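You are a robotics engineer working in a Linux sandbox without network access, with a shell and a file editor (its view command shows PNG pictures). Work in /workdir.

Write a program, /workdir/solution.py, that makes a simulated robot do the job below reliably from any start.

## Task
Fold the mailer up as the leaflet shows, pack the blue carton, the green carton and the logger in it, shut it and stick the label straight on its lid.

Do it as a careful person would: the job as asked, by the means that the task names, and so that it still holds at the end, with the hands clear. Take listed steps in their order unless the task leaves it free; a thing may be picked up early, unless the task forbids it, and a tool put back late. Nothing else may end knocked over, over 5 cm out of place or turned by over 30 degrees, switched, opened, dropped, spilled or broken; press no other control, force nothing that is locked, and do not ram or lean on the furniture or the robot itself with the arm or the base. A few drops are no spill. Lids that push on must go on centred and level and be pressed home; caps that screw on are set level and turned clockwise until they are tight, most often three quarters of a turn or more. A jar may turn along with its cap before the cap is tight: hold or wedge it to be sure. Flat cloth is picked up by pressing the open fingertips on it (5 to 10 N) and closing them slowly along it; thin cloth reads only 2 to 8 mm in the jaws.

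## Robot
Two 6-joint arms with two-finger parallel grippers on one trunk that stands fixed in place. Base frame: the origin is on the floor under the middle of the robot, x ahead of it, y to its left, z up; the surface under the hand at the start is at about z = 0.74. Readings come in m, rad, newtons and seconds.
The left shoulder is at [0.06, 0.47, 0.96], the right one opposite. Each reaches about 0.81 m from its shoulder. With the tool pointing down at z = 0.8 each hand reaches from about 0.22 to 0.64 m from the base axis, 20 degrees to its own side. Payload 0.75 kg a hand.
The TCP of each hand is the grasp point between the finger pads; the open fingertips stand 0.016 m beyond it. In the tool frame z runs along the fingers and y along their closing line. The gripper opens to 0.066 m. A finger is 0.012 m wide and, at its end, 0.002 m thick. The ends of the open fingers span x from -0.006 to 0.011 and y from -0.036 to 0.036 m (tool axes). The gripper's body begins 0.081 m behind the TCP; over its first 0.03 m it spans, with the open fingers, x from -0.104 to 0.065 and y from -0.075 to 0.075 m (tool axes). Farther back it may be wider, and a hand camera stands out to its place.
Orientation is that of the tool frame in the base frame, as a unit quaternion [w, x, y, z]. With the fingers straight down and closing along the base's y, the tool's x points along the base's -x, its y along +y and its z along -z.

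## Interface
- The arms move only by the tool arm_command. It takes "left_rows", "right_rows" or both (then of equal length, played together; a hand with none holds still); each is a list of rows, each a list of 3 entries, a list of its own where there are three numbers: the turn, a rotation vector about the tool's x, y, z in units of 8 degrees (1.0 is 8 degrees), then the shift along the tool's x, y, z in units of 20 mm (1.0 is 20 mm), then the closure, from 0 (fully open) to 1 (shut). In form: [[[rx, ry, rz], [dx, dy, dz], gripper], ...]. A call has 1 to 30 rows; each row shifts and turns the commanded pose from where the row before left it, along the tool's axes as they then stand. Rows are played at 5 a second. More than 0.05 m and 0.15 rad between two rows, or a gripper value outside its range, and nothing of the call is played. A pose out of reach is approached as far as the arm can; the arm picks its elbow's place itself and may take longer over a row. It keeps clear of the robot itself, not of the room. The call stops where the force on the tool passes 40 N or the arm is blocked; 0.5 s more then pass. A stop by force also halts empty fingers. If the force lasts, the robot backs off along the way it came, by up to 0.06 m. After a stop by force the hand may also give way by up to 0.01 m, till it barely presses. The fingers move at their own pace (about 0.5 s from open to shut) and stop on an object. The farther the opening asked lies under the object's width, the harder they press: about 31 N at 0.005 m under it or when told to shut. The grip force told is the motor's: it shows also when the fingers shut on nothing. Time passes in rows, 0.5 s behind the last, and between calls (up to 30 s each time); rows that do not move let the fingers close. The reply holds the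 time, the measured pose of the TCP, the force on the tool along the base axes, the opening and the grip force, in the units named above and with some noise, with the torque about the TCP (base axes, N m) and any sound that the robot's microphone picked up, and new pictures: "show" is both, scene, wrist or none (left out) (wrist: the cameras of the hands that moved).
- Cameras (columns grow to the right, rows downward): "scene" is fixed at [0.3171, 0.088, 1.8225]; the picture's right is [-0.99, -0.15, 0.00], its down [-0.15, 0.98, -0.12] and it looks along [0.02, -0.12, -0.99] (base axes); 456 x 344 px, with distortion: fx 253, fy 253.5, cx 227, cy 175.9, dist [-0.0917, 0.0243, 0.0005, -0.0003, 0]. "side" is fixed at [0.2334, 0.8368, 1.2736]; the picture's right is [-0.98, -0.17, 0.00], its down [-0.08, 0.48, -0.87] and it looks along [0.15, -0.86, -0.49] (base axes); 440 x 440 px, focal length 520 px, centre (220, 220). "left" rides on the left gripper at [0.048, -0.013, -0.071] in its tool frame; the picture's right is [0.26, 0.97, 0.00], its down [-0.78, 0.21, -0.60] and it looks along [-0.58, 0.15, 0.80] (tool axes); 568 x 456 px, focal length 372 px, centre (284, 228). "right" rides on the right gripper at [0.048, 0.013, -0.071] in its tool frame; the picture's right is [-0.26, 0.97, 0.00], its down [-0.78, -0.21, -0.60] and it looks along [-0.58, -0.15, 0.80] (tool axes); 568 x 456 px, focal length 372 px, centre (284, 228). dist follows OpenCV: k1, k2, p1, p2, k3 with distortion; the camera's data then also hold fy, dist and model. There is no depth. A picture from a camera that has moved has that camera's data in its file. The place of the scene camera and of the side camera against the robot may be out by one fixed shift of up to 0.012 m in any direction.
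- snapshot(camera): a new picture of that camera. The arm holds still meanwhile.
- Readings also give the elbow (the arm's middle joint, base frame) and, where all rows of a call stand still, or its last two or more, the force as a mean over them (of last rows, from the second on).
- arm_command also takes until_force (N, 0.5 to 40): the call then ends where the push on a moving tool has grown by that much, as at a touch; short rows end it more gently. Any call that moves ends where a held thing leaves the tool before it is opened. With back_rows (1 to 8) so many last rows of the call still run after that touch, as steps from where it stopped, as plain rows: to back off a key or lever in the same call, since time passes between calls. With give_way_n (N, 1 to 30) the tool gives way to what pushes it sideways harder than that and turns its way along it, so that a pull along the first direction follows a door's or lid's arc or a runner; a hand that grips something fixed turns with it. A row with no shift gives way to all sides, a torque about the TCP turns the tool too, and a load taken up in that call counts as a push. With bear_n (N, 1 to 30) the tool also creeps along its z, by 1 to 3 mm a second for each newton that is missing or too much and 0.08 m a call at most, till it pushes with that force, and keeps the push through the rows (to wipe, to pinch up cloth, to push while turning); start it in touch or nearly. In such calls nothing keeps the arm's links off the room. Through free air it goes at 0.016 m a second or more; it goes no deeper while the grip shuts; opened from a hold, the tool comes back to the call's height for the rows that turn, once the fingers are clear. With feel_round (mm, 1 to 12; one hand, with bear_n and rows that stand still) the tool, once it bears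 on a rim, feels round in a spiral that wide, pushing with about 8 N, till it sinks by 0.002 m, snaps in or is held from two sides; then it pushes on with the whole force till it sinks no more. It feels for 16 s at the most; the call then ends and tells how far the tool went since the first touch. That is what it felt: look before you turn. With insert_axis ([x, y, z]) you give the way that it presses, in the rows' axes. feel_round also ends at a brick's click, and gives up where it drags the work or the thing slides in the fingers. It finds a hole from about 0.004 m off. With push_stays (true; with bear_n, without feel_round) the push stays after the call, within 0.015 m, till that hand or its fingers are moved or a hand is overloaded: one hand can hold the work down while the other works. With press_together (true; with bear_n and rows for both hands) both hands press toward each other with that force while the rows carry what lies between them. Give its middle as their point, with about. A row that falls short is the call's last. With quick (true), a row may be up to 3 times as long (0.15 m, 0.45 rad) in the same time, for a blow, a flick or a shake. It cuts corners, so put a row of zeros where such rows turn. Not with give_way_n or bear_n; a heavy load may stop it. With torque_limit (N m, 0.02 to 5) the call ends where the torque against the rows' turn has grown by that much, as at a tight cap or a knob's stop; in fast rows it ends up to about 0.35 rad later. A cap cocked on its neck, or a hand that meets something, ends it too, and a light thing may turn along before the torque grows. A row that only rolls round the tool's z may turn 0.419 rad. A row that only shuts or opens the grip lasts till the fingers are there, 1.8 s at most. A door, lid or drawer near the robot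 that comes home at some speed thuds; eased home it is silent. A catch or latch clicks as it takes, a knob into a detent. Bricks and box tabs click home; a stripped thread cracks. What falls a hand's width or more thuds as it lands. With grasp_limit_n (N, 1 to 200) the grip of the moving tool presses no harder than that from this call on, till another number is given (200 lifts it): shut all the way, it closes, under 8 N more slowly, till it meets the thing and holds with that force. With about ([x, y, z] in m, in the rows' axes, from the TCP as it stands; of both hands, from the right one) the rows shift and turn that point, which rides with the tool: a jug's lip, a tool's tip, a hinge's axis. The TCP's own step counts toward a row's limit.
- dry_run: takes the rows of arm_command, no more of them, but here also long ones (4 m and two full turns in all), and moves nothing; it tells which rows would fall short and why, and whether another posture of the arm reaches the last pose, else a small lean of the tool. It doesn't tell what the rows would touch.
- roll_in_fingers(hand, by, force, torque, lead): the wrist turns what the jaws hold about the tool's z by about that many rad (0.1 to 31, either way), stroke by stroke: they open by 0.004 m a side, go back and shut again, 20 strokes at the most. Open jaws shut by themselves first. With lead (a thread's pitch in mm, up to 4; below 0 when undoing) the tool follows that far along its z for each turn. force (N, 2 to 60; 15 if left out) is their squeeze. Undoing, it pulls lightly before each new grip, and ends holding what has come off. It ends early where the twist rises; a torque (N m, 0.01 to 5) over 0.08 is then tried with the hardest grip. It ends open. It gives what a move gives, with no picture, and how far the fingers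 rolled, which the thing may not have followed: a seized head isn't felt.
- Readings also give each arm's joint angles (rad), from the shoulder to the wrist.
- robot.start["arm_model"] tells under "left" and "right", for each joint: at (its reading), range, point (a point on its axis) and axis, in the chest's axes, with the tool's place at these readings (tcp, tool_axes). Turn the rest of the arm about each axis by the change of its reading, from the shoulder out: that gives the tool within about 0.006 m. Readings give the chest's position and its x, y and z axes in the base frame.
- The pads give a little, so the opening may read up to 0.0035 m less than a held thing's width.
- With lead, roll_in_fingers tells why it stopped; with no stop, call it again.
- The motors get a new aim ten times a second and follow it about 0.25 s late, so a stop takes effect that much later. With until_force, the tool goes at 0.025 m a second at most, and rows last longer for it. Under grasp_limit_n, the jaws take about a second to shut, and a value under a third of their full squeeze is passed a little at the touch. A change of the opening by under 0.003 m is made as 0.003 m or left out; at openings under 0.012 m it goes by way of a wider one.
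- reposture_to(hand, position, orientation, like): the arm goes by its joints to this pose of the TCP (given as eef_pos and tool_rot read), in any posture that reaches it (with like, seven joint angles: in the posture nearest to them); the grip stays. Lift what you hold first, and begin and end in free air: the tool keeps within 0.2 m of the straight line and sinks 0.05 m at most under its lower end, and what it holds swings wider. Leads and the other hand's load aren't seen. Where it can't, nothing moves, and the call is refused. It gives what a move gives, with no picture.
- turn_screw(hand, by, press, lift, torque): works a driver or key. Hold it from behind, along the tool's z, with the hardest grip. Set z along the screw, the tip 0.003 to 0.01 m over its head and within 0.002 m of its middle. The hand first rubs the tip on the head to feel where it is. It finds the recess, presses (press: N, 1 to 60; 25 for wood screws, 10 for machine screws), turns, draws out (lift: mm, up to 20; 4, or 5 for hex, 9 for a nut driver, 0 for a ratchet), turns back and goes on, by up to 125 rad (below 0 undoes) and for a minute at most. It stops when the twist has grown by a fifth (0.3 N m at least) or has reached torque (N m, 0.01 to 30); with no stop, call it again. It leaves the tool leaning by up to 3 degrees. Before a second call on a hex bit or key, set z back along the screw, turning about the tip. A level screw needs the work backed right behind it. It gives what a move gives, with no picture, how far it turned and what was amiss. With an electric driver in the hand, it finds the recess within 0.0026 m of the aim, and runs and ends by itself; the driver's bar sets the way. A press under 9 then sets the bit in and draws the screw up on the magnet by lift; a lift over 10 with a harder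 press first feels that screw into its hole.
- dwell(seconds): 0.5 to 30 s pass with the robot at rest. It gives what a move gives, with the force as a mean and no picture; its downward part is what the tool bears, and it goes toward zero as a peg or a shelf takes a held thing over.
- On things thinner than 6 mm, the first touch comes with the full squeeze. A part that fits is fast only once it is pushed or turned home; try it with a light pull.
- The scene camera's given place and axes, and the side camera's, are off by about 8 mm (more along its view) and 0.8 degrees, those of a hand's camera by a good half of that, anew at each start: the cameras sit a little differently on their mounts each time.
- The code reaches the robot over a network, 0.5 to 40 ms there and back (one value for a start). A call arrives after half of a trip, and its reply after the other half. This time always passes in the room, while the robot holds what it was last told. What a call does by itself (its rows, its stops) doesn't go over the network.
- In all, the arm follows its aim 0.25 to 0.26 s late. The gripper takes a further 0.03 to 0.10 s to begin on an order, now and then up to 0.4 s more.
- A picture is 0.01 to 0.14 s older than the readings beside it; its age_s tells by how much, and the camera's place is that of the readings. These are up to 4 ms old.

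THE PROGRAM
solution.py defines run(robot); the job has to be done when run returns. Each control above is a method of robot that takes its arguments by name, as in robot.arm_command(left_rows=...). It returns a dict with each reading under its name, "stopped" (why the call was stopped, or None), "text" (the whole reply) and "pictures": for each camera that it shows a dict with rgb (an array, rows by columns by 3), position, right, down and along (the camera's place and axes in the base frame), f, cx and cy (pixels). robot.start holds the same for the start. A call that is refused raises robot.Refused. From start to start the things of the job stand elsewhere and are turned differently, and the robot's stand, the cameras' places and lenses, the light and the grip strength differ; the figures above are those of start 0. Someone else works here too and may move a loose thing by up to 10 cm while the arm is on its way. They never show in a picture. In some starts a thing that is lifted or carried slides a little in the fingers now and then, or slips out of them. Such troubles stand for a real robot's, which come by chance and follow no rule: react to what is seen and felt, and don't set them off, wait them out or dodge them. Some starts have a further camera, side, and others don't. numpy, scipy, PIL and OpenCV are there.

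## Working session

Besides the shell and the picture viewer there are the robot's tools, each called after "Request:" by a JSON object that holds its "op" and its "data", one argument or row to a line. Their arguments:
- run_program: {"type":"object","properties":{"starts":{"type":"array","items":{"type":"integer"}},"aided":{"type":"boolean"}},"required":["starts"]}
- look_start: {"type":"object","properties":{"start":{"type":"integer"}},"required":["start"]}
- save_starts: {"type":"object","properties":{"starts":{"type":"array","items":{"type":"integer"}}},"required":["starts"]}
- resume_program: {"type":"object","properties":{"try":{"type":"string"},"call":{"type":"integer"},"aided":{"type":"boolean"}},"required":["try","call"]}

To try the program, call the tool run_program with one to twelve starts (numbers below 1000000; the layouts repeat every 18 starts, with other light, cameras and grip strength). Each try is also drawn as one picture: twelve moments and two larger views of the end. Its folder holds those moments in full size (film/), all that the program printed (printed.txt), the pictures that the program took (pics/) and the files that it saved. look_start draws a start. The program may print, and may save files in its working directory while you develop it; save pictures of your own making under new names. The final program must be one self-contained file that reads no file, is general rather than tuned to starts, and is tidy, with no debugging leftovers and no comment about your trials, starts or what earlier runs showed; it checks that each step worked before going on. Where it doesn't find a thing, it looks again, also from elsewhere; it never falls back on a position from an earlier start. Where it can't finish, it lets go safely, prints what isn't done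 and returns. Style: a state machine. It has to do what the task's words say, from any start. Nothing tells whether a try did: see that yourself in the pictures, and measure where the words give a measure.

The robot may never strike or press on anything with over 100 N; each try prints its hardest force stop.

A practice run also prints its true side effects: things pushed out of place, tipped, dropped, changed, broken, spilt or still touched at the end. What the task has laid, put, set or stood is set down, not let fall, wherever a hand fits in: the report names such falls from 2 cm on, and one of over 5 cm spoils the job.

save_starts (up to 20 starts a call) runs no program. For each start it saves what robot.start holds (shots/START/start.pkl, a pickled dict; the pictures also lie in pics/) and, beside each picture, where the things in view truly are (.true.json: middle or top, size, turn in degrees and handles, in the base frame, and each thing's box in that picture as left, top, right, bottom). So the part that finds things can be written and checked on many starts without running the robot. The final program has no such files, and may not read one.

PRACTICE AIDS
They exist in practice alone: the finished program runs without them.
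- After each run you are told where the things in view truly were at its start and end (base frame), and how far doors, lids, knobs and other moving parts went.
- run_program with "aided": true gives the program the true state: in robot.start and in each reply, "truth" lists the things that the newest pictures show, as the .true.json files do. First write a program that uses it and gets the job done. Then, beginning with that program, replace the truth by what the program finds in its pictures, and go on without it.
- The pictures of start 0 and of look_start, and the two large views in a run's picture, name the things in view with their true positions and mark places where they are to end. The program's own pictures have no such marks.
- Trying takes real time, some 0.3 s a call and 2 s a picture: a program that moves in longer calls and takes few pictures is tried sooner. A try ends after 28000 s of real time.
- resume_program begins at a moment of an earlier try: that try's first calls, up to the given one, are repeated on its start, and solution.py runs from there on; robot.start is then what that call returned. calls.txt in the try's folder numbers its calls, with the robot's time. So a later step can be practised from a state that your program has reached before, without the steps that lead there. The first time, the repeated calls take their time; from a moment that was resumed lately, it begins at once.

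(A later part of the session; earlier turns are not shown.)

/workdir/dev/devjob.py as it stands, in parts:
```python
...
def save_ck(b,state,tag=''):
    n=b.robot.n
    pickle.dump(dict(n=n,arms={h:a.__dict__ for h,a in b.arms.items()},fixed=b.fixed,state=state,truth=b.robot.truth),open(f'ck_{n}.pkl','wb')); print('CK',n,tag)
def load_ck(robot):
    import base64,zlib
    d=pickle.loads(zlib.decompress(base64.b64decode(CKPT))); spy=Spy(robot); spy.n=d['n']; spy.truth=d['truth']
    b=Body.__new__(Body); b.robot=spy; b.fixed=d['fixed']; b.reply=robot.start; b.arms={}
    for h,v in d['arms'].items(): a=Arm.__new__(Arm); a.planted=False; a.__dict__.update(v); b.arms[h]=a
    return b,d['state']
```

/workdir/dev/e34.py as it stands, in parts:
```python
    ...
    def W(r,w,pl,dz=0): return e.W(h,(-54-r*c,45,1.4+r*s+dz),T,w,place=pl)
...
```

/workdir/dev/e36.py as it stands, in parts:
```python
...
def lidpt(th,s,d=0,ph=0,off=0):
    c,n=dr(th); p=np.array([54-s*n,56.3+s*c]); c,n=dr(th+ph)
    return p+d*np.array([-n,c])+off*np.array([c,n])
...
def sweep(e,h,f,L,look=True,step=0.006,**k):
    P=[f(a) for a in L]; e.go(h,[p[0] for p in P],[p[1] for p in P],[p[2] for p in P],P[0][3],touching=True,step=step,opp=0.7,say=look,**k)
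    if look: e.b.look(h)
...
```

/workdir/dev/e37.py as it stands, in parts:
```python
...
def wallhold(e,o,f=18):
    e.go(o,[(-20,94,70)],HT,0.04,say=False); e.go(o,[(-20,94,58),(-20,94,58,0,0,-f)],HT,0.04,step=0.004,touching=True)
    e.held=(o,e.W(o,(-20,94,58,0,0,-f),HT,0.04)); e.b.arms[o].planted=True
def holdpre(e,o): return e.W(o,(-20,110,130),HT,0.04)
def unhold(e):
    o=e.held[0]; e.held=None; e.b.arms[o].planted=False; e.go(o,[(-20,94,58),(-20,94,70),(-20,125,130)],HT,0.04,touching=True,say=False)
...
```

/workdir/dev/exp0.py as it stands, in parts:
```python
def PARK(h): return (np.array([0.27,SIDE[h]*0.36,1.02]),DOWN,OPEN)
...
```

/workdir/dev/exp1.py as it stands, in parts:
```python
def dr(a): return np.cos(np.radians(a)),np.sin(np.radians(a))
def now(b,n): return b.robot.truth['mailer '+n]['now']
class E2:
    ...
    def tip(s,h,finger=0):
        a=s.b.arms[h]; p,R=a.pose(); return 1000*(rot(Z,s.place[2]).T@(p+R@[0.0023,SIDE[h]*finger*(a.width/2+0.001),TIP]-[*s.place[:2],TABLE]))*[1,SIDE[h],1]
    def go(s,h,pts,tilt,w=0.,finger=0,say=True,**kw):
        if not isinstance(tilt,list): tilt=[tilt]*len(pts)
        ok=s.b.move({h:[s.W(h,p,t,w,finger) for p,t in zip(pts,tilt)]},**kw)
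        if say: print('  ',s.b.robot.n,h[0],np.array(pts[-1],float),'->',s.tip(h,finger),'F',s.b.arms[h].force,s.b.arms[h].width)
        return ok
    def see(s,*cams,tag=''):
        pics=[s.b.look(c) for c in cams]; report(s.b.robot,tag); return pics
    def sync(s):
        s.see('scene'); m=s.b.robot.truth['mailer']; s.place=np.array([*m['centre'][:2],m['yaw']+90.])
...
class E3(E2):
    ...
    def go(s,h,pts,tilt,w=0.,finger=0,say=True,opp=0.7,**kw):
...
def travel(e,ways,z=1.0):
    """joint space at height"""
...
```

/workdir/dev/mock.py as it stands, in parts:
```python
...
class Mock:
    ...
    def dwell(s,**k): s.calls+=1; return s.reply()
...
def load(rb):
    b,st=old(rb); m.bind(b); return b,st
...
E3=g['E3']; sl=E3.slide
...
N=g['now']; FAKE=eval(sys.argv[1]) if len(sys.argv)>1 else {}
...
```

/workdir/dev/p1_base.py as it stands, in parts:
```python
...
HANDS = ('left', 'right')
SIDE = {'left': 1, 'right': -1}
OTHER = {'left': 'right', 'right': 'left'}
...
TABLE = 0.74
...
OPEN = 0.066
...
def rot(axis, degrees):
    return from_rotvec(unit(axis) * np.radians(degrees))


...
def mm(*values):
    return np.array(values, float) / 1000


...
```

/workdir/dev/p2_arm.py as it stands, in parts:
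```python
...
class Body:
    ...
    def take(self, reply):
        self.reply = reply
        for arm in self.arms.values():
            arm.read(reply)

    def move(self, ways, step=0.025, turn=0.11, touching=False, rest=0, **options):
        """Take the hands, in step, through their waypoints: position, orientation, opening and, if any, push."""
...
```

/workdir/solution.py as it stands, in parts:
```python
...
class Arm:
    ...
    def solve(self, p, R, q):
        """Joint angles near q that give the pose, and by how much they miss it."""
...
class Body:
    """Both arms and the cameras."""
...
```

View /workdir/v/a.png

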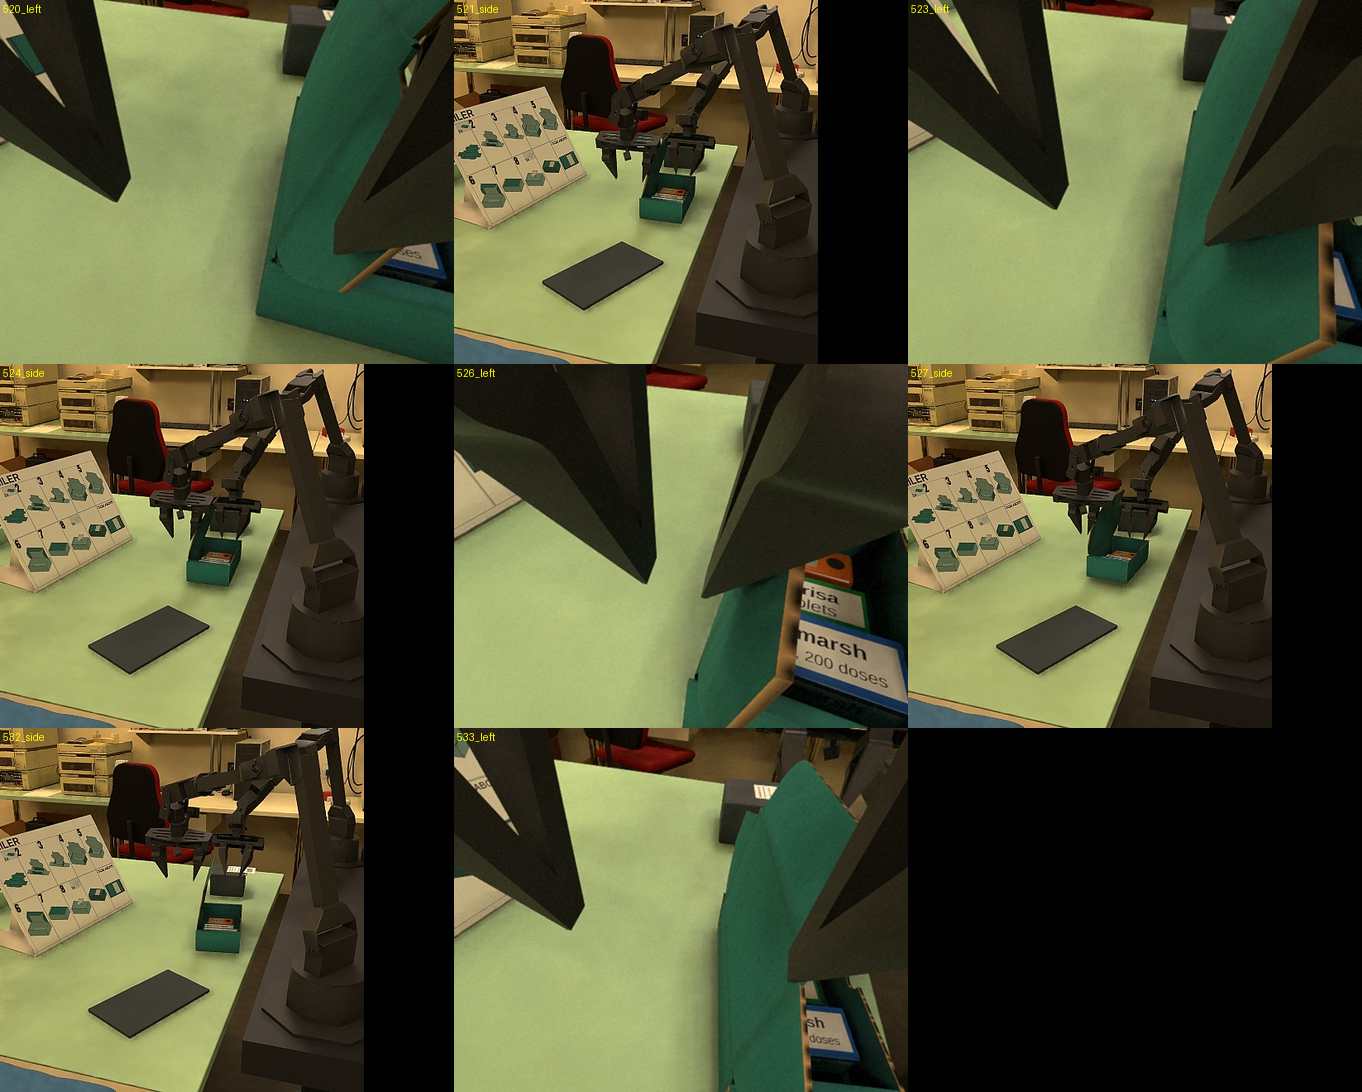

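```bash
cd /workdir
cat > dev/e39.py <<'E'
def wingW(e,h,phi,w=0.0,dz=0,lam=12):
    p,R,w,_=e.W(h,(54,84.4+29,124+dz),(lam,0,90),w)
    c=np.array([*e.place[:2],TABLE])+rot(Z,e.place[2])@mm(54,SIDE[h]*84.4,0); T=rot(Z,SIDE[h]*phi)
    return c+T@(p-c),T@R,w
def wings(e,h,peak=145):
    b=e.b; o=OTHER[h]; a=b.arms[h]
    e.travel({o:holdpre(e,o),h:wingW(e,h,0,0.04,60)}); wallhold(e,o)
    b.move({h:[wingW(e,h,0,0.04)]},step=0.015); b.move({h:[wingW(e,h,0)]},touching=True,rest=3); print('w',a.width,a.force)
    for L in ([15,30,45,60],[75,90,105,120],[130,peak]):
        b.move({h:[wingW(e,h,x) for x in L]},touching=True); print(L[-1],e.tip(h),a.force,a.width); e.see('side',h)
    b.take(b.robot.dwell(seconds=6))
    b.move({h:[wingW(e,h,x) for x in (125,110,95,80)]},touching=True); b.move({h:[wingW(e,h,80,0.025)]},touching=True,rest=2); b.move({h:[wingW(e,h,80,0.025,60)]})
    unhold(e); e.see('side',h); e.sync()
V=20
def tuckpush(ph,th=2,up=0):
    lam=40; ps=ph+th; c,s=dr(lam+24)
    if ps<lam+24: p=lidpt(th,105.4,48.7,ph,1.4)+13*np.array([s,-c])+1.5*np.array([c,s])
    else: p=lidpt(th,105.4,35.7,ph,3)
    F=np.interp(ph,(14,30,60,90),(10,10,6,6))*(up==0)
    return (p[0],V,p[1]+up,0,0,-F),(10,0,90,lam),0.0,0
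def corner(th,ph,w=None,sg=None,lift=0,F=0):
    A=lidpt(th,77.4,off=1.4+lift); N=lidpt(th,105.4,30,ph,1.4); d=A-N; c,s=dr(th)
    return (A[0],V,A[1],-3*c*(lift==0)+F*s,0,-3*s*(lift==0)-F*c),(10,0,90,np.degrees(np.arctan2(d[1],d[0])) if sg is None else sg),(np.linalg.norm(d)-2 if w is None else w)/1000,1
def lid(e,h):
    b=e.b; o=OTHER[h]; ph=now(b,'tuck flap'); p,T,w,f=tuckpush(ph,0,30)
    e.travel({o:holdpre(e,o),h:e.W(h,p,T)}); wallhold(e,o)
    e.go(h,[tuckpush(ph,0,6)[0]],T,say=False)
    for L in ([ph,22,30],[40,50,60],[70,80,90,100],[110,120]): sweep(e,h,tuckpush,L,step=0.006); e.see('side')
    b.take(b.robot.dwell(seconds=6)); sweep(e,h,lambda a:tuckpush(a,2,1),[105,90,75,60],False,step=0.012)
    e.go(h,[tuckpush(60,2,30)[0]],T,say=False); e.see('side','scene'); save_ck(b,e.place); shut(e,h)
def shut(e,h):
    b=e.b; th,ph=now(b,'lid'),now(b,'tuck flap')
    e.go(h,[(66,V,215)],(10,0,90,0),OPEN,1,say=False); e.go(h,[(64,V,134)],(10,0,90,0),OPEN,1,step=0.015)
    for L in ([(t,ph,66,0) for t in (0,10,20,30)],[(t,ph,66,0) for t in (40,52)],[(52,ph)],[(52,80,None,None,0,3),(52,90,None,None,0,3),(53,102,None,None,0,3),(55,114,None,None,0,3)],[(59,114,None,None,0,3),(63,112,None,None,0,3)],[(68,109),(72,106)],[(73,100,55,15)],[(80,90,55,13),(86,90,55,10),(91,90,55,10)]):
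        sweep(e,h,lambda a:corner(*a),L,step=0.007); e.see('side')
    b.take(b.robot.dwell(seconds=6)); sweep(e,h,lambda a:corner(*a),[(91,90,55,10,80)]); unhold(e); e.travel({k:PARK(k) for k in HANDS}); e.see('side'); e.sync(); save_ck(b,e.place)
def run(robot):
    b,place=load_ck(robot); e=E3(b,place); e.sync()
    wings(e,'left'); wings(e,'right'); save_ck(b,e.place); lid(e,'left')
E
./mkx.sh exp2.py e31.py e34.py e35.py e36.py e37.py e39.py && ./ck.sh runs/060_start17 443 && python3 dev/mock.py "{'tuck flap':14}" | tail -30 | cut -c1-150; cat dev/mock.py | head -45; cat dev/devjob.py
```

```text
mock ok 99 calls 358 rows
"""kinematic dry run of solution.py: checks row limits and reach. truth is static except for slides."""
import runpy,pickle,sys,copy,numpy as np,io,contextlib,os
os.chdir('/tmp'); G=runpy.run_path('/workdir/solution.py'); g=G['run'].__globals__
from scipy.spatial.transform import Rotation
class Refused(Exception): pass
class Mock:
    Refused=Refused
    def __init__(s):
        s.start=pickle.load(open('/workdir/shots/17/start.pkl','rb')); s.calls=0; s.rows=0; s.worst={}
    def bind(s,b):
        s.b=b; s.arms=copy.deepcopy(b.arms); s.cmd={h:a.chain(a.command)[:2] for h,a in s.arms.items()}; s.w={h:a.width for h,a in s.arms.items()}
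    def reply(s):
        r=dict(stopped=None,text='',pictures=s.start['pictures'])
        for h,a in s.arms.items():
            p,R=a.chain(a.q)[:2]; x,y,z,w=Rotation.from_matrix(R).as_quat()
            r.update({h+'_eef_pos':p,h+'_tool_rot':[w,x,y,z],h+'_joint angles':np.insert(a.q,2,0),h+'_gripper_width':s.w[h],h+'_wrist_force':np.zeros(3),h+'_moment':np.zeros(3),h+'_gripper_force':0})
        return r
    def arm_command(s,**k):
        s.calls+=1
        for h,a in s.arms.items():
            rows=k.get(h+'_rows') or []; assert len(rows)<=30
            for i,(r,d,c) in enumerate(rows):
                r=np.radians(8)*np.array(r); d=0.02*np.array(d)
                if np.linalg.norm(d)>0.05 or np.linalg.norm(r)>0.15: raise Refused(f'row {i} {h} {np.linalg.norm(d)} {np.linalg.norm(r)}')
                p,R=s.cmd[h]; s.cmd[h]=(p+R@d,R@g['from_rotvec'](r)); q,miss=a.solve(*s.cmd[h],a.q); a.q=q-a.softness(q)[0]; s.w[h]=0.066*(1-c)
                if miss>0.001: print('MISS',s.calls,h,i,miss,file=sys.stderr)
                if abs(q[4])<0.2 or abs(q[3])>2.7 or abs(q[5])>2.8 or q[4]>2.05: s.worst[s.calls,h]=np.round(q,2)
        s.rows+=len(k.get('left_rows') or k.get('right_rows')); return s.reply()
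    def dwell(s,**k): s.calls+=1; return s.reply()
    def snapshot(s,**k): s.calls+=1; return s.reply()
m=Mock(); old=g['load_ck']
def load(rb):
    b,st=old(rb); m.bind(b); return b,st
g['load_ck']=load; g['prepare']=lambda p:dict(p); g['save_ck']=lambda *a,**k:None
E3=g['E3']; sl=E3.slide
def slide(e,goal,**k):
    sl(e,goal,**k); t=e.b.robot.truth['mailer']; t['centre'][:2]=goal[:2]; t['yaw']=goal[2]-90; e.place=goal
E3.slide=slide
N=g['now']; FAKE=eval(sys.argv[1]) if len(sys.argv)>1 else {}
g['now']=lambda b,n: FAKE[n] if n in FAKE else N(b,n)
with contextlib.redirect_stdout(io.StringIO()): g['run'](m)
print('mock ok',m.calls,'calls',m.rows,'rows'); [print(' near limit',k,v) for k,v in m.worst.items()]
import pickle, time
np.set_printoptions(linewidth=200,suppress=True,precision=1)
class Spy:
    """dev: records truth and pictures"""
    def __init__(s,robot): s.rb=robot; s.start=robot.start; s.Refused=robot.Refused; s.n=0; s.truth={}; s.fresh=set(); s.note(robot.start)
    def note(s,r):
        for t in r.get('truth') or []: s.truth[t['name']]=t; s.fresh.add(t['name'])
        if 'text' in r:
            for l in r['text'].split('\n'):
                if ': [' not in l and not l.startswith(('time_s','left_gr','right_gr','left_hand','taken')) and l.strip() and 'picture' not in l and 'stops so far' not in l: print('   >',s.n,l[:200])
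        return r
    def __getattr__(s,k):
        f=getattr(s.rb,k)
        def g(**kw):
            s.n+=1; return s.note(f(**kw))
        return g
def short(n): return n.replace('mailer ','').replace('right ','R').replace('left ','L').replace(' wall','').replace('wall ','').replace('lid wing','wing').replace('front ear','fear').replace('back ear','bear').replace(' flap','')
def report(spy,tag=''):
    m=spy.truth.get('mailer')
    if m: print(f'[{spy.n}]',tag,' '.join(f"{short(k)}={v['now']:.0f}" for k,v in sorted(spy.truth.items()) if 'now' in v and k in spy.fresh and abs(v['now'])>0.5),'|',m['centre'],m['yaw']+90,'tilt',m['tilt'])
    spy.fresh=set()
BASE_CALL=0; CKPT=None
def save_ck(b,state,tag=''):
    n=b.robot.n
    pickle.dump(dict(n=n,arms={h:a.__dict__ for h,a in b.arms.items()},fixed=b.fixed,state=state,truth=b.robot.truth),open(f'ck_{n}.pkl','wb')); print('CK',n,tag)
def load_ck(robot):
    import base64,zlib
    d=pickle.loads(zlib.decompress(base64.b64decode(CKPT))); spy=Spy(robot); spy.n=d['n']; spy.truth=d['truth']
    b=Body.__new__(Body); b.robot=spy; b.fixed=d['fixed']; b.reply=robot.start; b.arms={}
    for h,v in d['arms'].items(): a=Arm.__new__(Arm); a.planted=False; a.__dict__.update(v); b.arms[h]=a
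    return b,d['state']
```

Request:
{"op": "resume_program", "data": {
  "try": "060_start17",
  "call": 443,
  "aided": true
}}

```text
start 17: the program ran to its end; ended at 866 s after 101 calls; force stops 0; side effects: none; picture: runs/062_start17/film.png
truly, at the start (base frame, m): mailer middle [0.34, 0.048, 0.741], turned -90.0 degrees; blue carton middle [0.439, 0.474, 0.763], turned -26.0 degrees; mailer inside top [0.344, 0.048, 0.743], turned -90.0 degrees; green carton middle [0.406, 0.407, 0.758], turned -26.0 degrees; logger middle [0.374, 0.342, 0.757], turned -26.0 degrees; label middle [0.359, -0.316, 0.815], turned -83.0 degrees; mailer front wall middle [0.258, 0.048, 0.741], turned to -0.0 degrees (shut 90.0, open 0.0); mailer right front ear middle [0.26, -0.068, 0.741], turned to -0.0 degrees (shut 90.0, open 0.0); mailer right outer wall middle [0.34, -0.075, 0.741], turned to -0.0 degrees (shut 90.0, open 0.0); mailer right wall top middle [0.34, -0.106, 0.741], turned to 0.0 degrees (shut 90.0, open 0.0); mailer back wall middle [0.421, 0.049, 0.741], turned to -0.0 degrees (shut 90.0, open 0.0); mailer right inner wall middle [0.34, -0.136, 0.741], turned to 0.0 degrees (shut 90.0, open 0.0); mailer right back ear middle [0.42, -0.067, 0.741], turned to 0.0 degrees (shut 90.0, open 0.0); mailer left front ear middle [0.259, 0.164, 0.741], turned to -0.0 degrees (shut 90.0, open 0.0); mailer left outer wall middle [0.339, 0.172, 0.741], turned to -0.0 degrees (shut 90.0, open 0.0); mailer left wall top middle [0.339, 0.203, 0.741], turned to 0.0 degrees (shut 90.0, open 0.0)
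truly, at the end (base frame, m): mailer middle [0.355, 0.043, 0.741], turned -87.0 degrees; blue carton middle [0.35, 0.081, 0.758], turned -177.0 degrees; green carton middle [0.358, 0.032, 0.753], turned -177.0 degrees; logger middle [0.359, -0.017, 0.752], turned -178.0 degrees; label middle [0.359, -0.316, 0.815], turned -83.0 degrees; label feeder middle [0.397, -0.311, 0.777], turned -83.0 degrees; sample board middle [0.406, 0.407, 0.744], turned -26.0 degrees; mailer left lid wing middle [0.347, 0.128, 0.806], turned to 87.9 degrees (shut 90.0, open 0.0); mailer left wall top middle [0.35, 0.135, 0.797], turned to 81.5 degrees (shut 90.0, open 0.0); mailer left outer wall middle [0.35, 0.138, 0.769], turned to 89.5 degrees (shut 90.0, open 0.0); mailer left inner wall middle [0.35, 0.131, 0.771], turned to 97.6 degrees (shut 90.0, open 0.0); mailer tuck flap middle [0.304, 0.04, 0.87], turned to -24.8 degrees (shut 90.0, open 0.0); mailer lid middle [0.362, 0.043, 0.823], turned to 58.2 degrees (shut 90.0, open 0.0); mailer right lid wing middle [0.356, -0.043, 0.806], turned to 87.9 degrees (shut 90.0, open 0.0); mailer right wall top middle [0.359, -0.05, 0.797], turned to 82.9 degrees (shut 90.0, open 0.0); mailer front wall middle [0.3, 0.04, 0.769], turned to 89.3 degrees (shut 90.0, open 0.0)
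truly, parts that move: mailer front wall turns from 90 (shut) to 0 (open) degrees: -0 at the start, -0 to 89.6 on the way, 89.3 at the end; mailer right front ear turns from 90 (shut) to 0 (open) degrees: -0 at the start, -0 to 89.5 on the way, 89.5 at the end; mailer right outer wall turns from 90 (shut) to 0 (open) degrees: -0 at the start, -0 to 89.6 on the way, 89.5 at the end; mailer right wall top turns from 90 (shut) to 0 (open) degrees: 0 at the start, 0 to 82.9 on the way, 82.9 at the end; mailer back wall turns from 90 (shut) to 0 (open) degrees: -0 at the start, -0 to 91.4 on the way, 91.1 at the end; mailer right inner wall turns from 90 (shut) to 0 (open) degrees: 0 at the start, 0 to 96.3 on the way, 96.3 at the end; mailer right back ear turns from 90 (shut) to 0 (open) degrees: 0 at the start, 0 to 89.5 on the way, 89.5 at the end; mailer left front ear turns from 90 (shut) to 0 (open) degrees: -0 at the start, -0 to -0 on the way, -0 at the end
1] Lwing=79 lid=22 Rwing=79 tuck=42 | [0.358, 0.041, 0.741] 0.0 0
   502 l [ 18.5  20.  145.3   0.    0.   -6. ] -> [ 17.6  22.1 152.9] F [-7.   6.8 21.2] w0.0 | H [-20.1  95.8  56.1] [ 0.6  1.2 23.2]
[504] Lwing=79 lid=22 Rwing=79 tuck=45 | [0.358, 0.041, 0.741] 0.0 0
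[509] Lwing=79 lid=11 Rwing=79 tuck=28 | [0.359, 0.041, 0.741] 0.0 0
CK 509 
   511 l [ 64.  20. 134.] -> [ 64.3  21.1 135.3] F [ 1.7 -1.6  3.5] w65.8 | H [-20.3  95.8  56. ] [-0.4 -1.4 23.6]
   512 l [ 16.5  20.  124.   -2.6   0.   -1.5] -> [ 16.6  20.6 127.1] F [ 9.5 -8.2  1.4] w66.0 | H [-20.   96.   55.7] [-1.8 -1.8 22.6]
[514] Lwing=80 lid=25 Rwing=80 tuck=28 | [0.356, 0.042, 0.742] 2.0 0
   515 l [ -6.1  20.  105.1  -1.8   0.   -2.4] -> [ -3.3  21.4 114.3] F [ 5.  -1.4  4.5] w66.0 | H [-20.   96.1  55.5] [-1.  -0.6 24.5]
[517] Lwing=87 lid=40 Rwing=87 tuck=28 | [0.353, 0.043, 0.741] 3.0 0
   > 518 stopped in row 4 (left hand): the held thing left the tool; the commanded pose is now the measured one
   520 l [ -6.1  20.  105.1  -1.8   0.   -2.4] -> [-13.3  18.6 104.1] F [-1.   2.6  9.8] w54.8 | H [-18.9  96.6  55.3] [ 2.1  0.9 25.8]
[522] Lwing=88 lid=54 Rwing=88 tuck=-31 | [0.357, 0.041, 0.741] 2.0 0
   523 l [ -8.6  20.  101.8   0.7   0.   -4.2] -> [-10.8  20.9  99.9] F [ 4.3 -6.6  0.4] w31.3 | H [-19.2  97.3  54.8] [ 0.5 -1.9 26.3]
[525] Lwing=88 lid=54 Rwing=88 tuck=-6 | [0.357, 0.041, 0.741] 1.0 0
   526 l [-14.3  20.   92.7   1.3   0.   -4. ] -> [-15.4  22.2  87. ] F [-0.2 -1.   6. ] w31.6 | H [-19.4  97.7  54.7] [-1.6 -2.  23.5]
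[528] Lwing=88 lid=64 Rwing=88 tuck=-11 | [0.357, 0.041, 0.741] 1.0 0
   529 l [-19.2  20.   81.5  -0.9   0.   -2.9] -> [-18.8  22.9  75.8] F [ 2.  -1.9  6. ] w33.1 | H [-19.3  97.9  54.6] [-3.1 -3.  25.7]
[531] Lwing=88 lid=73 Rwing=88 tuck=-15 | [0.357, 0.041, 0.741] 2.0 0
   532 l [-19.6  20.   80.3  -0.9   0.   -2.9] -> [-13.8  22.3  79.1] F [0.1 5.3 5. ] w55.8 | H [-19.3  97.8  54.5] [-2.3 -2.3 23.8]
[534] Lwing=88 lid=69 Rwing=88 tuck=-18 | [0.355, 0.042, 0.741] 3.0 0
   535 l [-23.4  20.   56.3   0.1   0.   -3. ] -> [-18.4  22.2  56.2] F [ 1.1  0.  13.5] w55.8 | H [-19.3  97.8  54.5] [-0.3 -2.2 23.8]
[537] Lwing=89 lid=89 Rwing=89 tuck=-52 | [0.355, 0.042, 0.741] 3.0 0
   539 l [-24.8  20.  136.3   0.    0.    0. ] -> [-24.8  20.6 133.2] F [ 1.4 -0.6 -5.7] w54.8 | H [-19.5  97.9  54.7] [-0.4 -1.2 23.8]
[543] Lwing=88 lid=58 Rwing=88 tuck=-25 | [0.355, 0.043, 0.741] 3.0 0
[544] Lwing=88 lid=58 Rwing=88 tuck=-25 | [0.355, 0.043, 0.741] 3.0 0
CK 544
```

```bash
cd /workdir; head -48 runs/062_start17/printed.txt | cut -c1-170; ls runs/062_start17/*.pkl; ls runs/062_start17/pics/*side.png | tr '\n' ' '
```

```text
[444] Lwing=0 lid=-1 Rwing=-1 tuck=14 | [0.361, 0.041, 0.741] 0.0 0
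   447 r [-20.  94.  58.   0.   0. -18.] -> [-20.6  93.6  57.9] F [ 1.4  0.1 23.1] w40.0
w 0.0019 [ 1.4 -0.4  4. ]
60 [ 27.4  98.6 123. ] [-7.5  6.4 -0.4] 0.0018
[452] Lwing=59 lid=0 Rwing=-1 tuck=14 | [0.36, 0.041, 0.742] 0.0 0
120 [ 27.   67.9 123.5] [-7.7  8.   0.7] 0.0019
[455] Lwing=118 lid=-1 Rwing=-1 tuck=3 | [0.36, 0.041, 0.743] 1.0 1
145 [ 35.6  59.1 123.6] [-8.6 10.3  0.8] 0.0019
[458] Lwing=140 lid=-2 Rwing=-1 tuck=-19 | [0.359, 0.042, 0.743] 1.0 1
[465] Lwing=79 lid=-1 Rwing=-1 tuck=-2 | [0.36, 0.041, 0.741] 1.0 0
[466] Lwing=79 lid=-1 Rwing=-1 tuck=-2 | [0.36, 0.041, 0.741] 1.0 0
   469 l [-20.  94.  58.   0.   0. -18.] -> [-19.9  94.9  57.5] F [ 3.3 -0.4 24. ] w40.0
w 0.0018 [2.6 1.7 3.5]
60 [ 27.5  97.8 123. ] [-6.5 -9.5 -0.6] 0.0018
[474] Lwing=79 lid=-0 Rwing=58 tuck=-2 | [0.359, 0.041, 0.743] 1.0 1
120 [ 26.2  67.7 121.9] [ -9.2 -13.6  -1.9] 0.0018
[477] Lwing=79 lid=-0 Rwing=118 tuck=-2 | [0.359, 0.041, 0.743] 1.0 1
145 [ 34.5  59.7 122.7] [-10.9 -16.9  -0.3] 0.0021
[480] Lwing=79 lid=-3 Rwing=139 tuck=-18 | [0.358, 0.041, 0.743] 0.0 1
[487] Lwing=79 lid=-1 Rwing=79 tuck=-2 | [0.358, 0.041, 0.741] 0.0 0
[488] Lwing=79 lid=-1 Rwing=79 tuck=-2 | [0.358, 0.041, 0.741] 0.0 0
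CK 488 
   491 r [-20.  94.  58.   0.   0. -18.] -> [-20.1  94.8  56.9] F [-0.5 -0.7 22.9] w39.4
   493 l [ 38.   20.  199.3   0.    0.  -10. ] -> [ 38.6  22.9 204.9] F [ 1.7 -4.1 13.2] w0.0 | H [-20.1  95.2  56.6] [ 0.1  0.4 22.9]
[495] Lwing=79 lid=7 Rwing=79 tuck=5 | [0.358, 0.041, 0.741] 0.0 0
   496 l [ 20.3  20.  181.4   0.    0.   -6. ] -> [ 18.9  22.8 176. ] F [-0.2 -0.1  7.1] w0.0 | H [-20.1  95.3  56.5] [ 0.  -0.3 22.5]
[498] Lwing=79 lid=5 Rwing=79 tuck=58 | [0.358, 0.041, 0.741] 0.0 0
   499 l [ 14.8  20.  157.1   0.    0.   -6. ] -> [ 12.8  22.5 152.8] F [ 0.7 -1.6  7.9] w0.0 | H [-20.3  95.5  56.2] [ 0.5  0.9 24.3]
[501] Lwing=79 lid=22 Rwing=79 tuck=42 | [0.358, 0.041, 0.741] 0.0 0
   502 l [ 18.5  20.  145.3   0.    0.   -6. ] -> [ 17.6  22.1 152.9] F [-7.   6.8 21.2] w0.0 | H [-20.1  95.8  56.1] [ 0.6  1.2 23.2]
[504] Lwing=79 lid=22 Rwing=79 tuck=45 | [0.358, 0.041, 0.741] 0.0 0
[509] Lwing=79 lid=11 Rwing=79 tuck=28 | [0.359, 0.041, 0.741] 0.0 0
CK 509 
   511 l [ 64.  20. 134.] -> [ 64.3  21.1 135.3] F [ 1.7 -1.6  3.5] w65.8 | H [-20.3  95.8  56. ] [-0.4 -1.4 23.6]
   512 l [ 16.5  20.  124.   -2.6   0.   -1.5] -> [ 16.6  20.6 127.1] F [ 9.5 -8.2  1.4] w66.0 | H [-20.   96.   55.7] [-1.8 -1.8 22.6]
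[514] Lwing=80 lid=25 Rwing=80 tuck=28 | [0.356, 0.042, 0.742] 2.0 0
   515 l [ -6.1  20.  105.1  -1.8   0.   -2.4] -> [ -3.3  21.4 114.3] F [ 5.  -1.4  4.5] w66.0 | H [-20.   96.1  55.5] [-1.  -0.6 24.5]
[517] Lwing=87 lid=40 Rwing=87 tuck=28 | [0.353, 0.043, 0.741] 3.0 0
   > 518 stopped in row 4 (left hand): the held thing left the tool; the commanded pose is now the measured one
   520 l [ -6.1  20.  105.1  -1.8   0.   -2.4] -> [-13.3  18.6 104.1] F [-1.   2.6  9.8] w54.8 | H [-18.9  96.6  55.3] [ 2.1  0.9 25.8]
[522] Lwing=88 lid=54 Rwing=88 tuck=-31 | [0.357, 0.041, 0.741] 2.0 0
   523 l [ -8.6  20.  101.8   0.7   0.   -4.2] -> [-10.8  20.9  99.9] F [ 4.3 -6.6  0.4] w31.3 | H [-19.2  97.3  54.8] [ 0.5 -1.9 26.3]
[525] Lwing=88 lid=54 Rwing=88 tuck=-6 | [0.357, 0.041, 0.741] 1.0 0
   526 l [-14.3  20.   92.7   1.3   0.   -4. ] -> [-15.4  22.2  87. ] F [-0.2 -1.   6. ] w31.6 | H [-19.4  97.7  54.7] [-1.6 -2.  23.5]
[528] Lwing=88 lid=64 Rwing=88 tuck=-11 | [0.357, 0.041, 0.741] 1.0 0
   529 l [-19.2  20.   81.5  -0.9   0.   -2.9] -> [-18.8  22.9  75.8] F [ 2.  -1.9  6. ] w33.1 | H [-19.3  97.9  54.6] [-3.1 -3.  25.7]
[531] Lwing=88 lid=73 Rwing=88 tuck=-15 | [0.357, 0.041, 0.741] 2.0 0
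   532 l [-19.6  20.   80.3  -0.9   0.   -2.9] -> [-13.8  22.3  79.1] F [0.1 5.3 5. ] w55.8 | H [-19.3  97.8  54.5] [-2.3 -2.3 23.8]
runs/062_start17/ck_488.pkl
runs/062_start17/ck_509.pkl
runs/062_start17/ck_544.pkl
runs/062_start17/pics/522_side.png runs/062_start17/pics/525_side.png runs/062_start17/pics/528_side.png runs/062_start17/pics/535_side.png runs/062_start17/pics/544_side.png runs/062_start17/pics/547_side.png runs/062_start17/pics/550_side.png runs/062_start17/pics/557_side.png runs/062_start17/pics/566_side.png runs/062_start17/pics/569_side.png runs/062_start17/pics/572_side.png runs/062_start17/pics/575_side.png runs/062_start17/pics/579_side.png runs/062_start17/pics/585_side.png runs/062_start17/pics/588_side.png runs/062_start17/pics/593_side.png runs/062_start17/pics/596_side.png runs/062_start17/pics/599_side.png runs/062_start17/pics/602_side.png runs/062_start17/pics/605_side.png runs/062_start17/pics/608_side.png runs/062_start17/pics/614_side.png 
```

```bash
cd /workdir/runs/062_start17/pics; python3 ../../../dev/crop.py 4 2 130 110 300 280 528_side.png 566_side.png 569_side.png 572_side.png 575_side.png 579_side.png 588_side.png 614_side.png; ls /workdir/v/a.png; cat ../../../dev/crop.py
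```

```text
/workdir/v/a.png
import sys,glob,os
from PIL import Image,ImageDraw
# crop.py cols zoom x0 y0 x1 y1 files
a=sys.argv[1:]; cols=int(a[0]); z=float(a[1]); box=tuple(map(int,a[2:6])); fs=[f for f in a[6:] if f.endswith('.png')]
ims=[]
for f in fs:
    im=Image.open(f).convert('RGB').crop(box); im=im.resize((int(im.width*z),int(im.height*z)),Image.LANCZOS); ImageDraw.Draw(im).text((3,3),os.path.basename(f)[:-4],fill=(255,255,0)); ims.append(im)
w,h=ims[0].size; W=Image.new('RGB',(w*cols,h*((len(ims)+cols-1)//cols)))
for k,im in enumerate(ims): W.paste(im,((k%cols)*w,(k//cols)*h))
W.save('/workdir/v/a.png')
```

View /workdir/v/a.png

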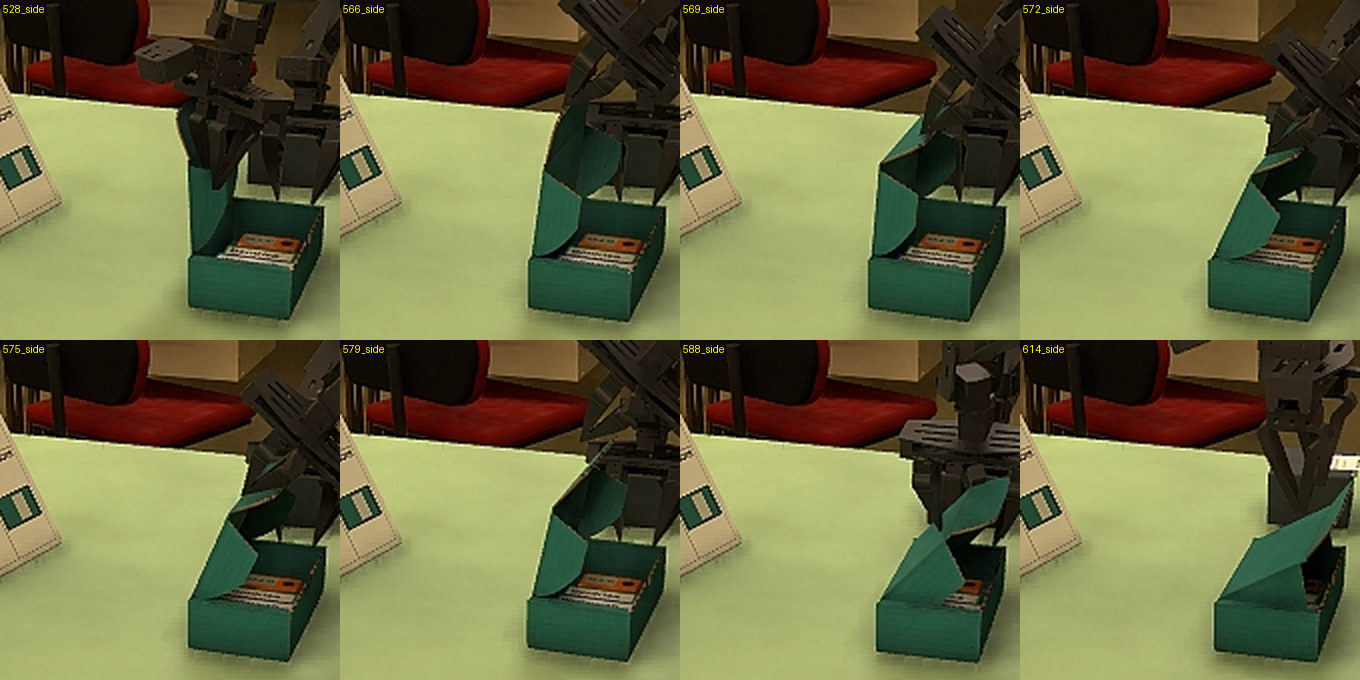

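```bash
cd /workdir
cat > dev/e40.py <<'E'
V=25
def tuckgrip(th,ph,w=0.0,d=22,F=0):
    p=lidpt(th,105.4,d,ph); return (p[0],V,p[1],F,0,0),(15,0,-90,th+ph),w,0
def roof(th,ph,w=None,sg=None,lift=0,Fn=0,Fl=0):
    A=lidpt(th,80,off=1.4); N=lidpt(th,105.4,33,ph,1.4+lift); d=A-N; c,s=dr(th); cn,sn=dr(th+ph)
    return (N[0],V,N[1],-Fn*cn-Fl*c,0,-Fn*sn-Fl*s),(10,0,90,np.degrees(np.arctan2(d[1],d[0])) if sg is None else sg),(np.linalg.norm(d)-2 if w is None else w)/1000,-1
def lid(e,h):
    b=e.b; o=OTHER[h]; p,T,w,f=tuckgrip(0,0,0.04,80)
    e.travel({o:holdpre(e,o),h:e.W(h,p,T,w)}); wallhold(e,o)
    S=lambda f,L,**k:(sweep(e,h,lambda a:f(*a),L,**k),e.see('side'))
    S(tuckgrip,[(0,0,0.04),(0,0),(0,0),(0,0),(0,0)],step=0.015)
    for L in ([(-3,15,0,22,1),(-8,30,0,22,3),(-14,48,0,22,4)],[(-20,64,0,22,4),(-27,80,0,22,4),(-33,96,0,22,4)]): S(tuckgrip,L,step=0.012)
    b.take(b.robot.dwell(seconds=6))
    S(tuckgrip,[(-25,80),(-14,55),(-14,55,0.025),(-14,55,0.025),(-14,55,0.025,75)],step=0.015); save_ck(b,e.place); shut(e,h)
def shut(e,h):
    b=e.b; th,ph=now(b,'lid'),now(b,'tuck flap')
    S=lambda f,L,**k:(sweep(e,h,lambda a:f(*a),L,**k),e.see('side'))
    p,T,w,f=roof(th,ph,55,0,30); e.travel({h:e.W(h,p,T,w,f)})
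    for L in ([(th,ph,55,0,8),(0,ph+3,55,0,0,2),(15,ph+4,55,0,0,2),(30,ph+5,55,0,0,3)],[(42,ph+6,55,0,0,3),(52,ph+7,55,0,0,3)],[(52,70,None,None,0,4),(52,80,None,None,0,5),(52,90,None,None,0,5,1)],[(53,102,None,None,0,6,2),(55,114,None,None,0,6,3)],[(59,114,None,None,0,6,3),(63,113,None,None,0,6,3)],[(68,110,None,None,0,6,3)]):
        S(roof,L,step=0.007)
    def top(th,sg,F,up=0): A=lidpt(th,80,off=1.4+up); c,s=dr(th); return (A[0],V,A[1],-F*c,0,-F*s),(10,0,90,sg),0.05,1
    S(top,[(68,38,3),(68,10,3)]); S(top,[(75,5,4),(83,0,4),(90,0,5),(91,0,8)],step=0.005)
    b.take(b.robot.dwell(seconds=6)); S(top,[(90,0,0),(90,0,0,80)],step=0.02); unhold(e); e.travel({k:PARK(k) for k in HANDS}); e.see('side'); e.sync(); save_ck(b,e.place)
def run(robot):
    b,place=load_ck(robot); e=E3(b,place); e.sync(); lid(e,'left')
E
./mkx.sh exp2.py e31.py e34.py e35.py e36.py e37.py e39.py e40.py && ./ck.sh runs/062_start17 488 && python3 dev/mock.py "{'tuck flap':53,'lid':-14}" | tail -30 | cut -c1-150
```

```text
Traceback (most recent call last):
  File "/workdir/dev/mock.py", line 41, in <module>
    with contextlib.redirect_stdout(io.StringIO()): g['run'](m)
                                                    ~~~~~~~~^^^
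  File "/workdir/solution.py", line 1076, in run
    b,place=load_ck(robot); e=E3(b,place); e.sync(); lid(e,'left')
                                                     ~~~^^^^^^^^^^
  File "/workdir/solution.py", line 1063, in lid
    for L in ([(-3,15,0,22,1),(-8,30,0,22,3),(-14,48,0,22,4)],[(-20,64,0,22,4),(-27,80,0,22,4),(-33,96,0,22,4)]): S(tuckgrip,L,step=0.012)
                                                                                                                  ~^^^^^^^^^^^^^^^^^^^^^^^
  File "/workdir/solution.py", line 1061, in <lambda>
    S=lambda f,L,**k:(sweep(e,h,lambda a:f(*a),L,**k),e.see('side'))
                      ~~~~~^^^^^^^^^^^^^^^^^^^^^^^^^^
  File "/workdir/solution.py", line 964, in sweep
    P=[f(a) for a in L]; e.go(h,[p[0] for p in P],[p[1] for p in P],[p[2] for p in P],P[0][3],touching=True,step=step,opp=0.7,say=look,**k)
                         ~~~~^^^^^^^^^^^^^^^^^^^^^^^^^^^^^^^^^^^^^^^^^^^^^^^^^^^^^^^^^^^^^^^^^^^^^^^^^^^^^^^^^^^^^^^^^^^^^^^^^^^^^^^^^^^^^^
  File "/workdir/solution.py", line 695, in go
    ok=s.b.move(ways,**kw)
  File "/workdir/solution.py", line 271, in move
    return self.play({hand: way + way[-1:] * rest for hand, way in poses.items()}, touching, options)
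           ~~~~~~~~~^^^^^^^^^^^^^^^^^^^^^^^^^^^^^^^^^^^^^^^^^^^^^^^^^^^^^^^^^^^^^^^^^^^^^^^^^^^^^^^^^
  File "/workdir/solution.py", line 276, in play
    plans = {hand: self.arms[hand].rows(way[:30]) for hand, way in poses.items()}
                   ~~~~~~~~~~~~~~~~~~~~^^^^^^^^^^
  File "/workdir/solution.py", line 225, in rows
    raise Trouble(f'the {self.hand} hand cannot reach {np.round(p, 3)}')
<run_path>.Trouble: the left hand cannot reach [0.4 0.1 0.9]
```

```bash
cd /workdir; cat > dev/t25.py <<'E'
import runpy,pickle,numpy as np
G=runpy.run_path('/workdir/solution.py'); globals().update(G)
class R: start=pickle.load(open('/workdir/shots/17/start.pkl','rb'))
b=Body(R); np.set_printoptions(precision=2)
for place in ((0.36,0.04,0),(0.40,0.04,0)):
  e=E3(b,place)
  for h in HANDS:
    a=b.arms[h]
    for spin in (90,-90):
      for t0 in (0,15):
        q=None; out=[]
        for th,ph in ((0,0),(-8,30),(-14,48),(-20,64),(-27,80),(-33,96)):
            p=lidpt(th,105.4,22,ph); W=e.W(h,(p[0],25,p[1]),(t0,0,spin,th+ph))
            if q is None:
                c=[a.solve(W[0],W[1],np.r_[a.q[0],0,1.2,0,1,r]) for r in (-2,-.7,.7,2)]; q=min(c,key=lambda x:x[1])[0]
            q,miss=a.solve(W[0],W[1],q); out.append((q,miss))
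        print(place[0],h[0],spin,t0,out[0][0][3:],out[-1][0],'%.3f'%max(m for _,m in out),'minpitch %.2f'%min(q[4] for q,_ in out))
E
python3 dev/t25.py
```

```text
0.36 l 90 0 [-0.    1.54 -0.72] [ 1.12  0.59  1.64 -1.42  0.94  0.5 ] 0.000 minpitch 0.89
0.36 l 90 15 [ 0.2   1.21 -0.84] [ 1.04  0.48  1.86 -1.8   0.68  0.81] 0.000 minpitch 0.54
0.36 l -90 0 [0.   1.52 2.42] [ 1.11  0.58  1.66 -1.43  0.94  3.05] 0.119 minpitch 0.88
0.36 l -90 15 [0.2  1.19 2.29] [ 1.03  0.47  1.87 -1.82  0.68  3.05] 0.182 minpitch 0.52
0.36 r 90 0 [-0.    1.79 -0.63] [ 1.18  0.8   1.22 -1.27  1.04  0.28] 0.024 minpitch 1.04
0.36 r 90 15 [ 0.17  1.4  -0.7 ] [ 1.13  0.66  1.52 -1.54  0.73  0.55] 0.000 minpitch 0.67
0.36 r -90 0 [0.   1.75 2.51] [ 1.18  0.79  1.25 -1.28  1.04  3.05] 0.076 minpitch 1.03
0.36 r -90 15 [0.17 1.38 2.43] [ 1.12  0.65  1.53 -1.56  0.72  3.05] 0.130 minpitch 0.66
0.4 l 90 0 [-0.    1.68 -0.77] [ 1.04  0.64  1.54 -1.43  0.89  0.43] 0.000 minpitch 0.85
0.4 l 90 15 [ 0.2   1.3  -0.88] [ 0.96  0.53  1.76 -1.81  0.61  0.76] 0.000 minpitch 0.50
0.4 l -90 0 [0.   1.65 2.37] [ 1.03  0.63  1.56 -1.44  0.88  3.05] 0.106 minpitch 0.84
0.4 l -90 15 [0.2  1.29 2.25] [ 0.95  0.53  1.78 -1.83  0.61  3.05] 0.172 minpitch 0.49
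0.4 r 90 0 [-0.    1.77 -0.68] [ 1.11  0.86  1.11 -1.25  1.    0.19] 0.047 minpitch 1.00
0.4 r 90 15 [ 0.18  1.79 -0.68] [ 1.05  1.22  0.03 -0.87  2.2  -1.67] 0.331 minpitch 1.79
0.4 r -90 0 [0.   1.74 2.46] [ 1.11  0.85  1.14 -1.26  0.99  3.05] 0.060 minpitch 0.99
0.4 r -90 15 [0.18 1.63 2.42] [ 1.05  0.71  1.43 -1.54  0.66  3.05] 0.114 minpitch 0.62
```

```bash
cd /workdir; sed -i 's/(15,0,-90,th+ph)/(18,0,90,th+ph)/' dev/e40.py; ./mkx.sh exp2.py e31.py e34.py e35.py e36.py e37.py e39.py e40.py && ./ck.sh runs/062_start17 488 && python3 dev/mock.py "{'tuck flap':53,'lid':-14}" | tail -30 | cut -c1-150
```

```text
mock ok 50 calls 166 rows
```

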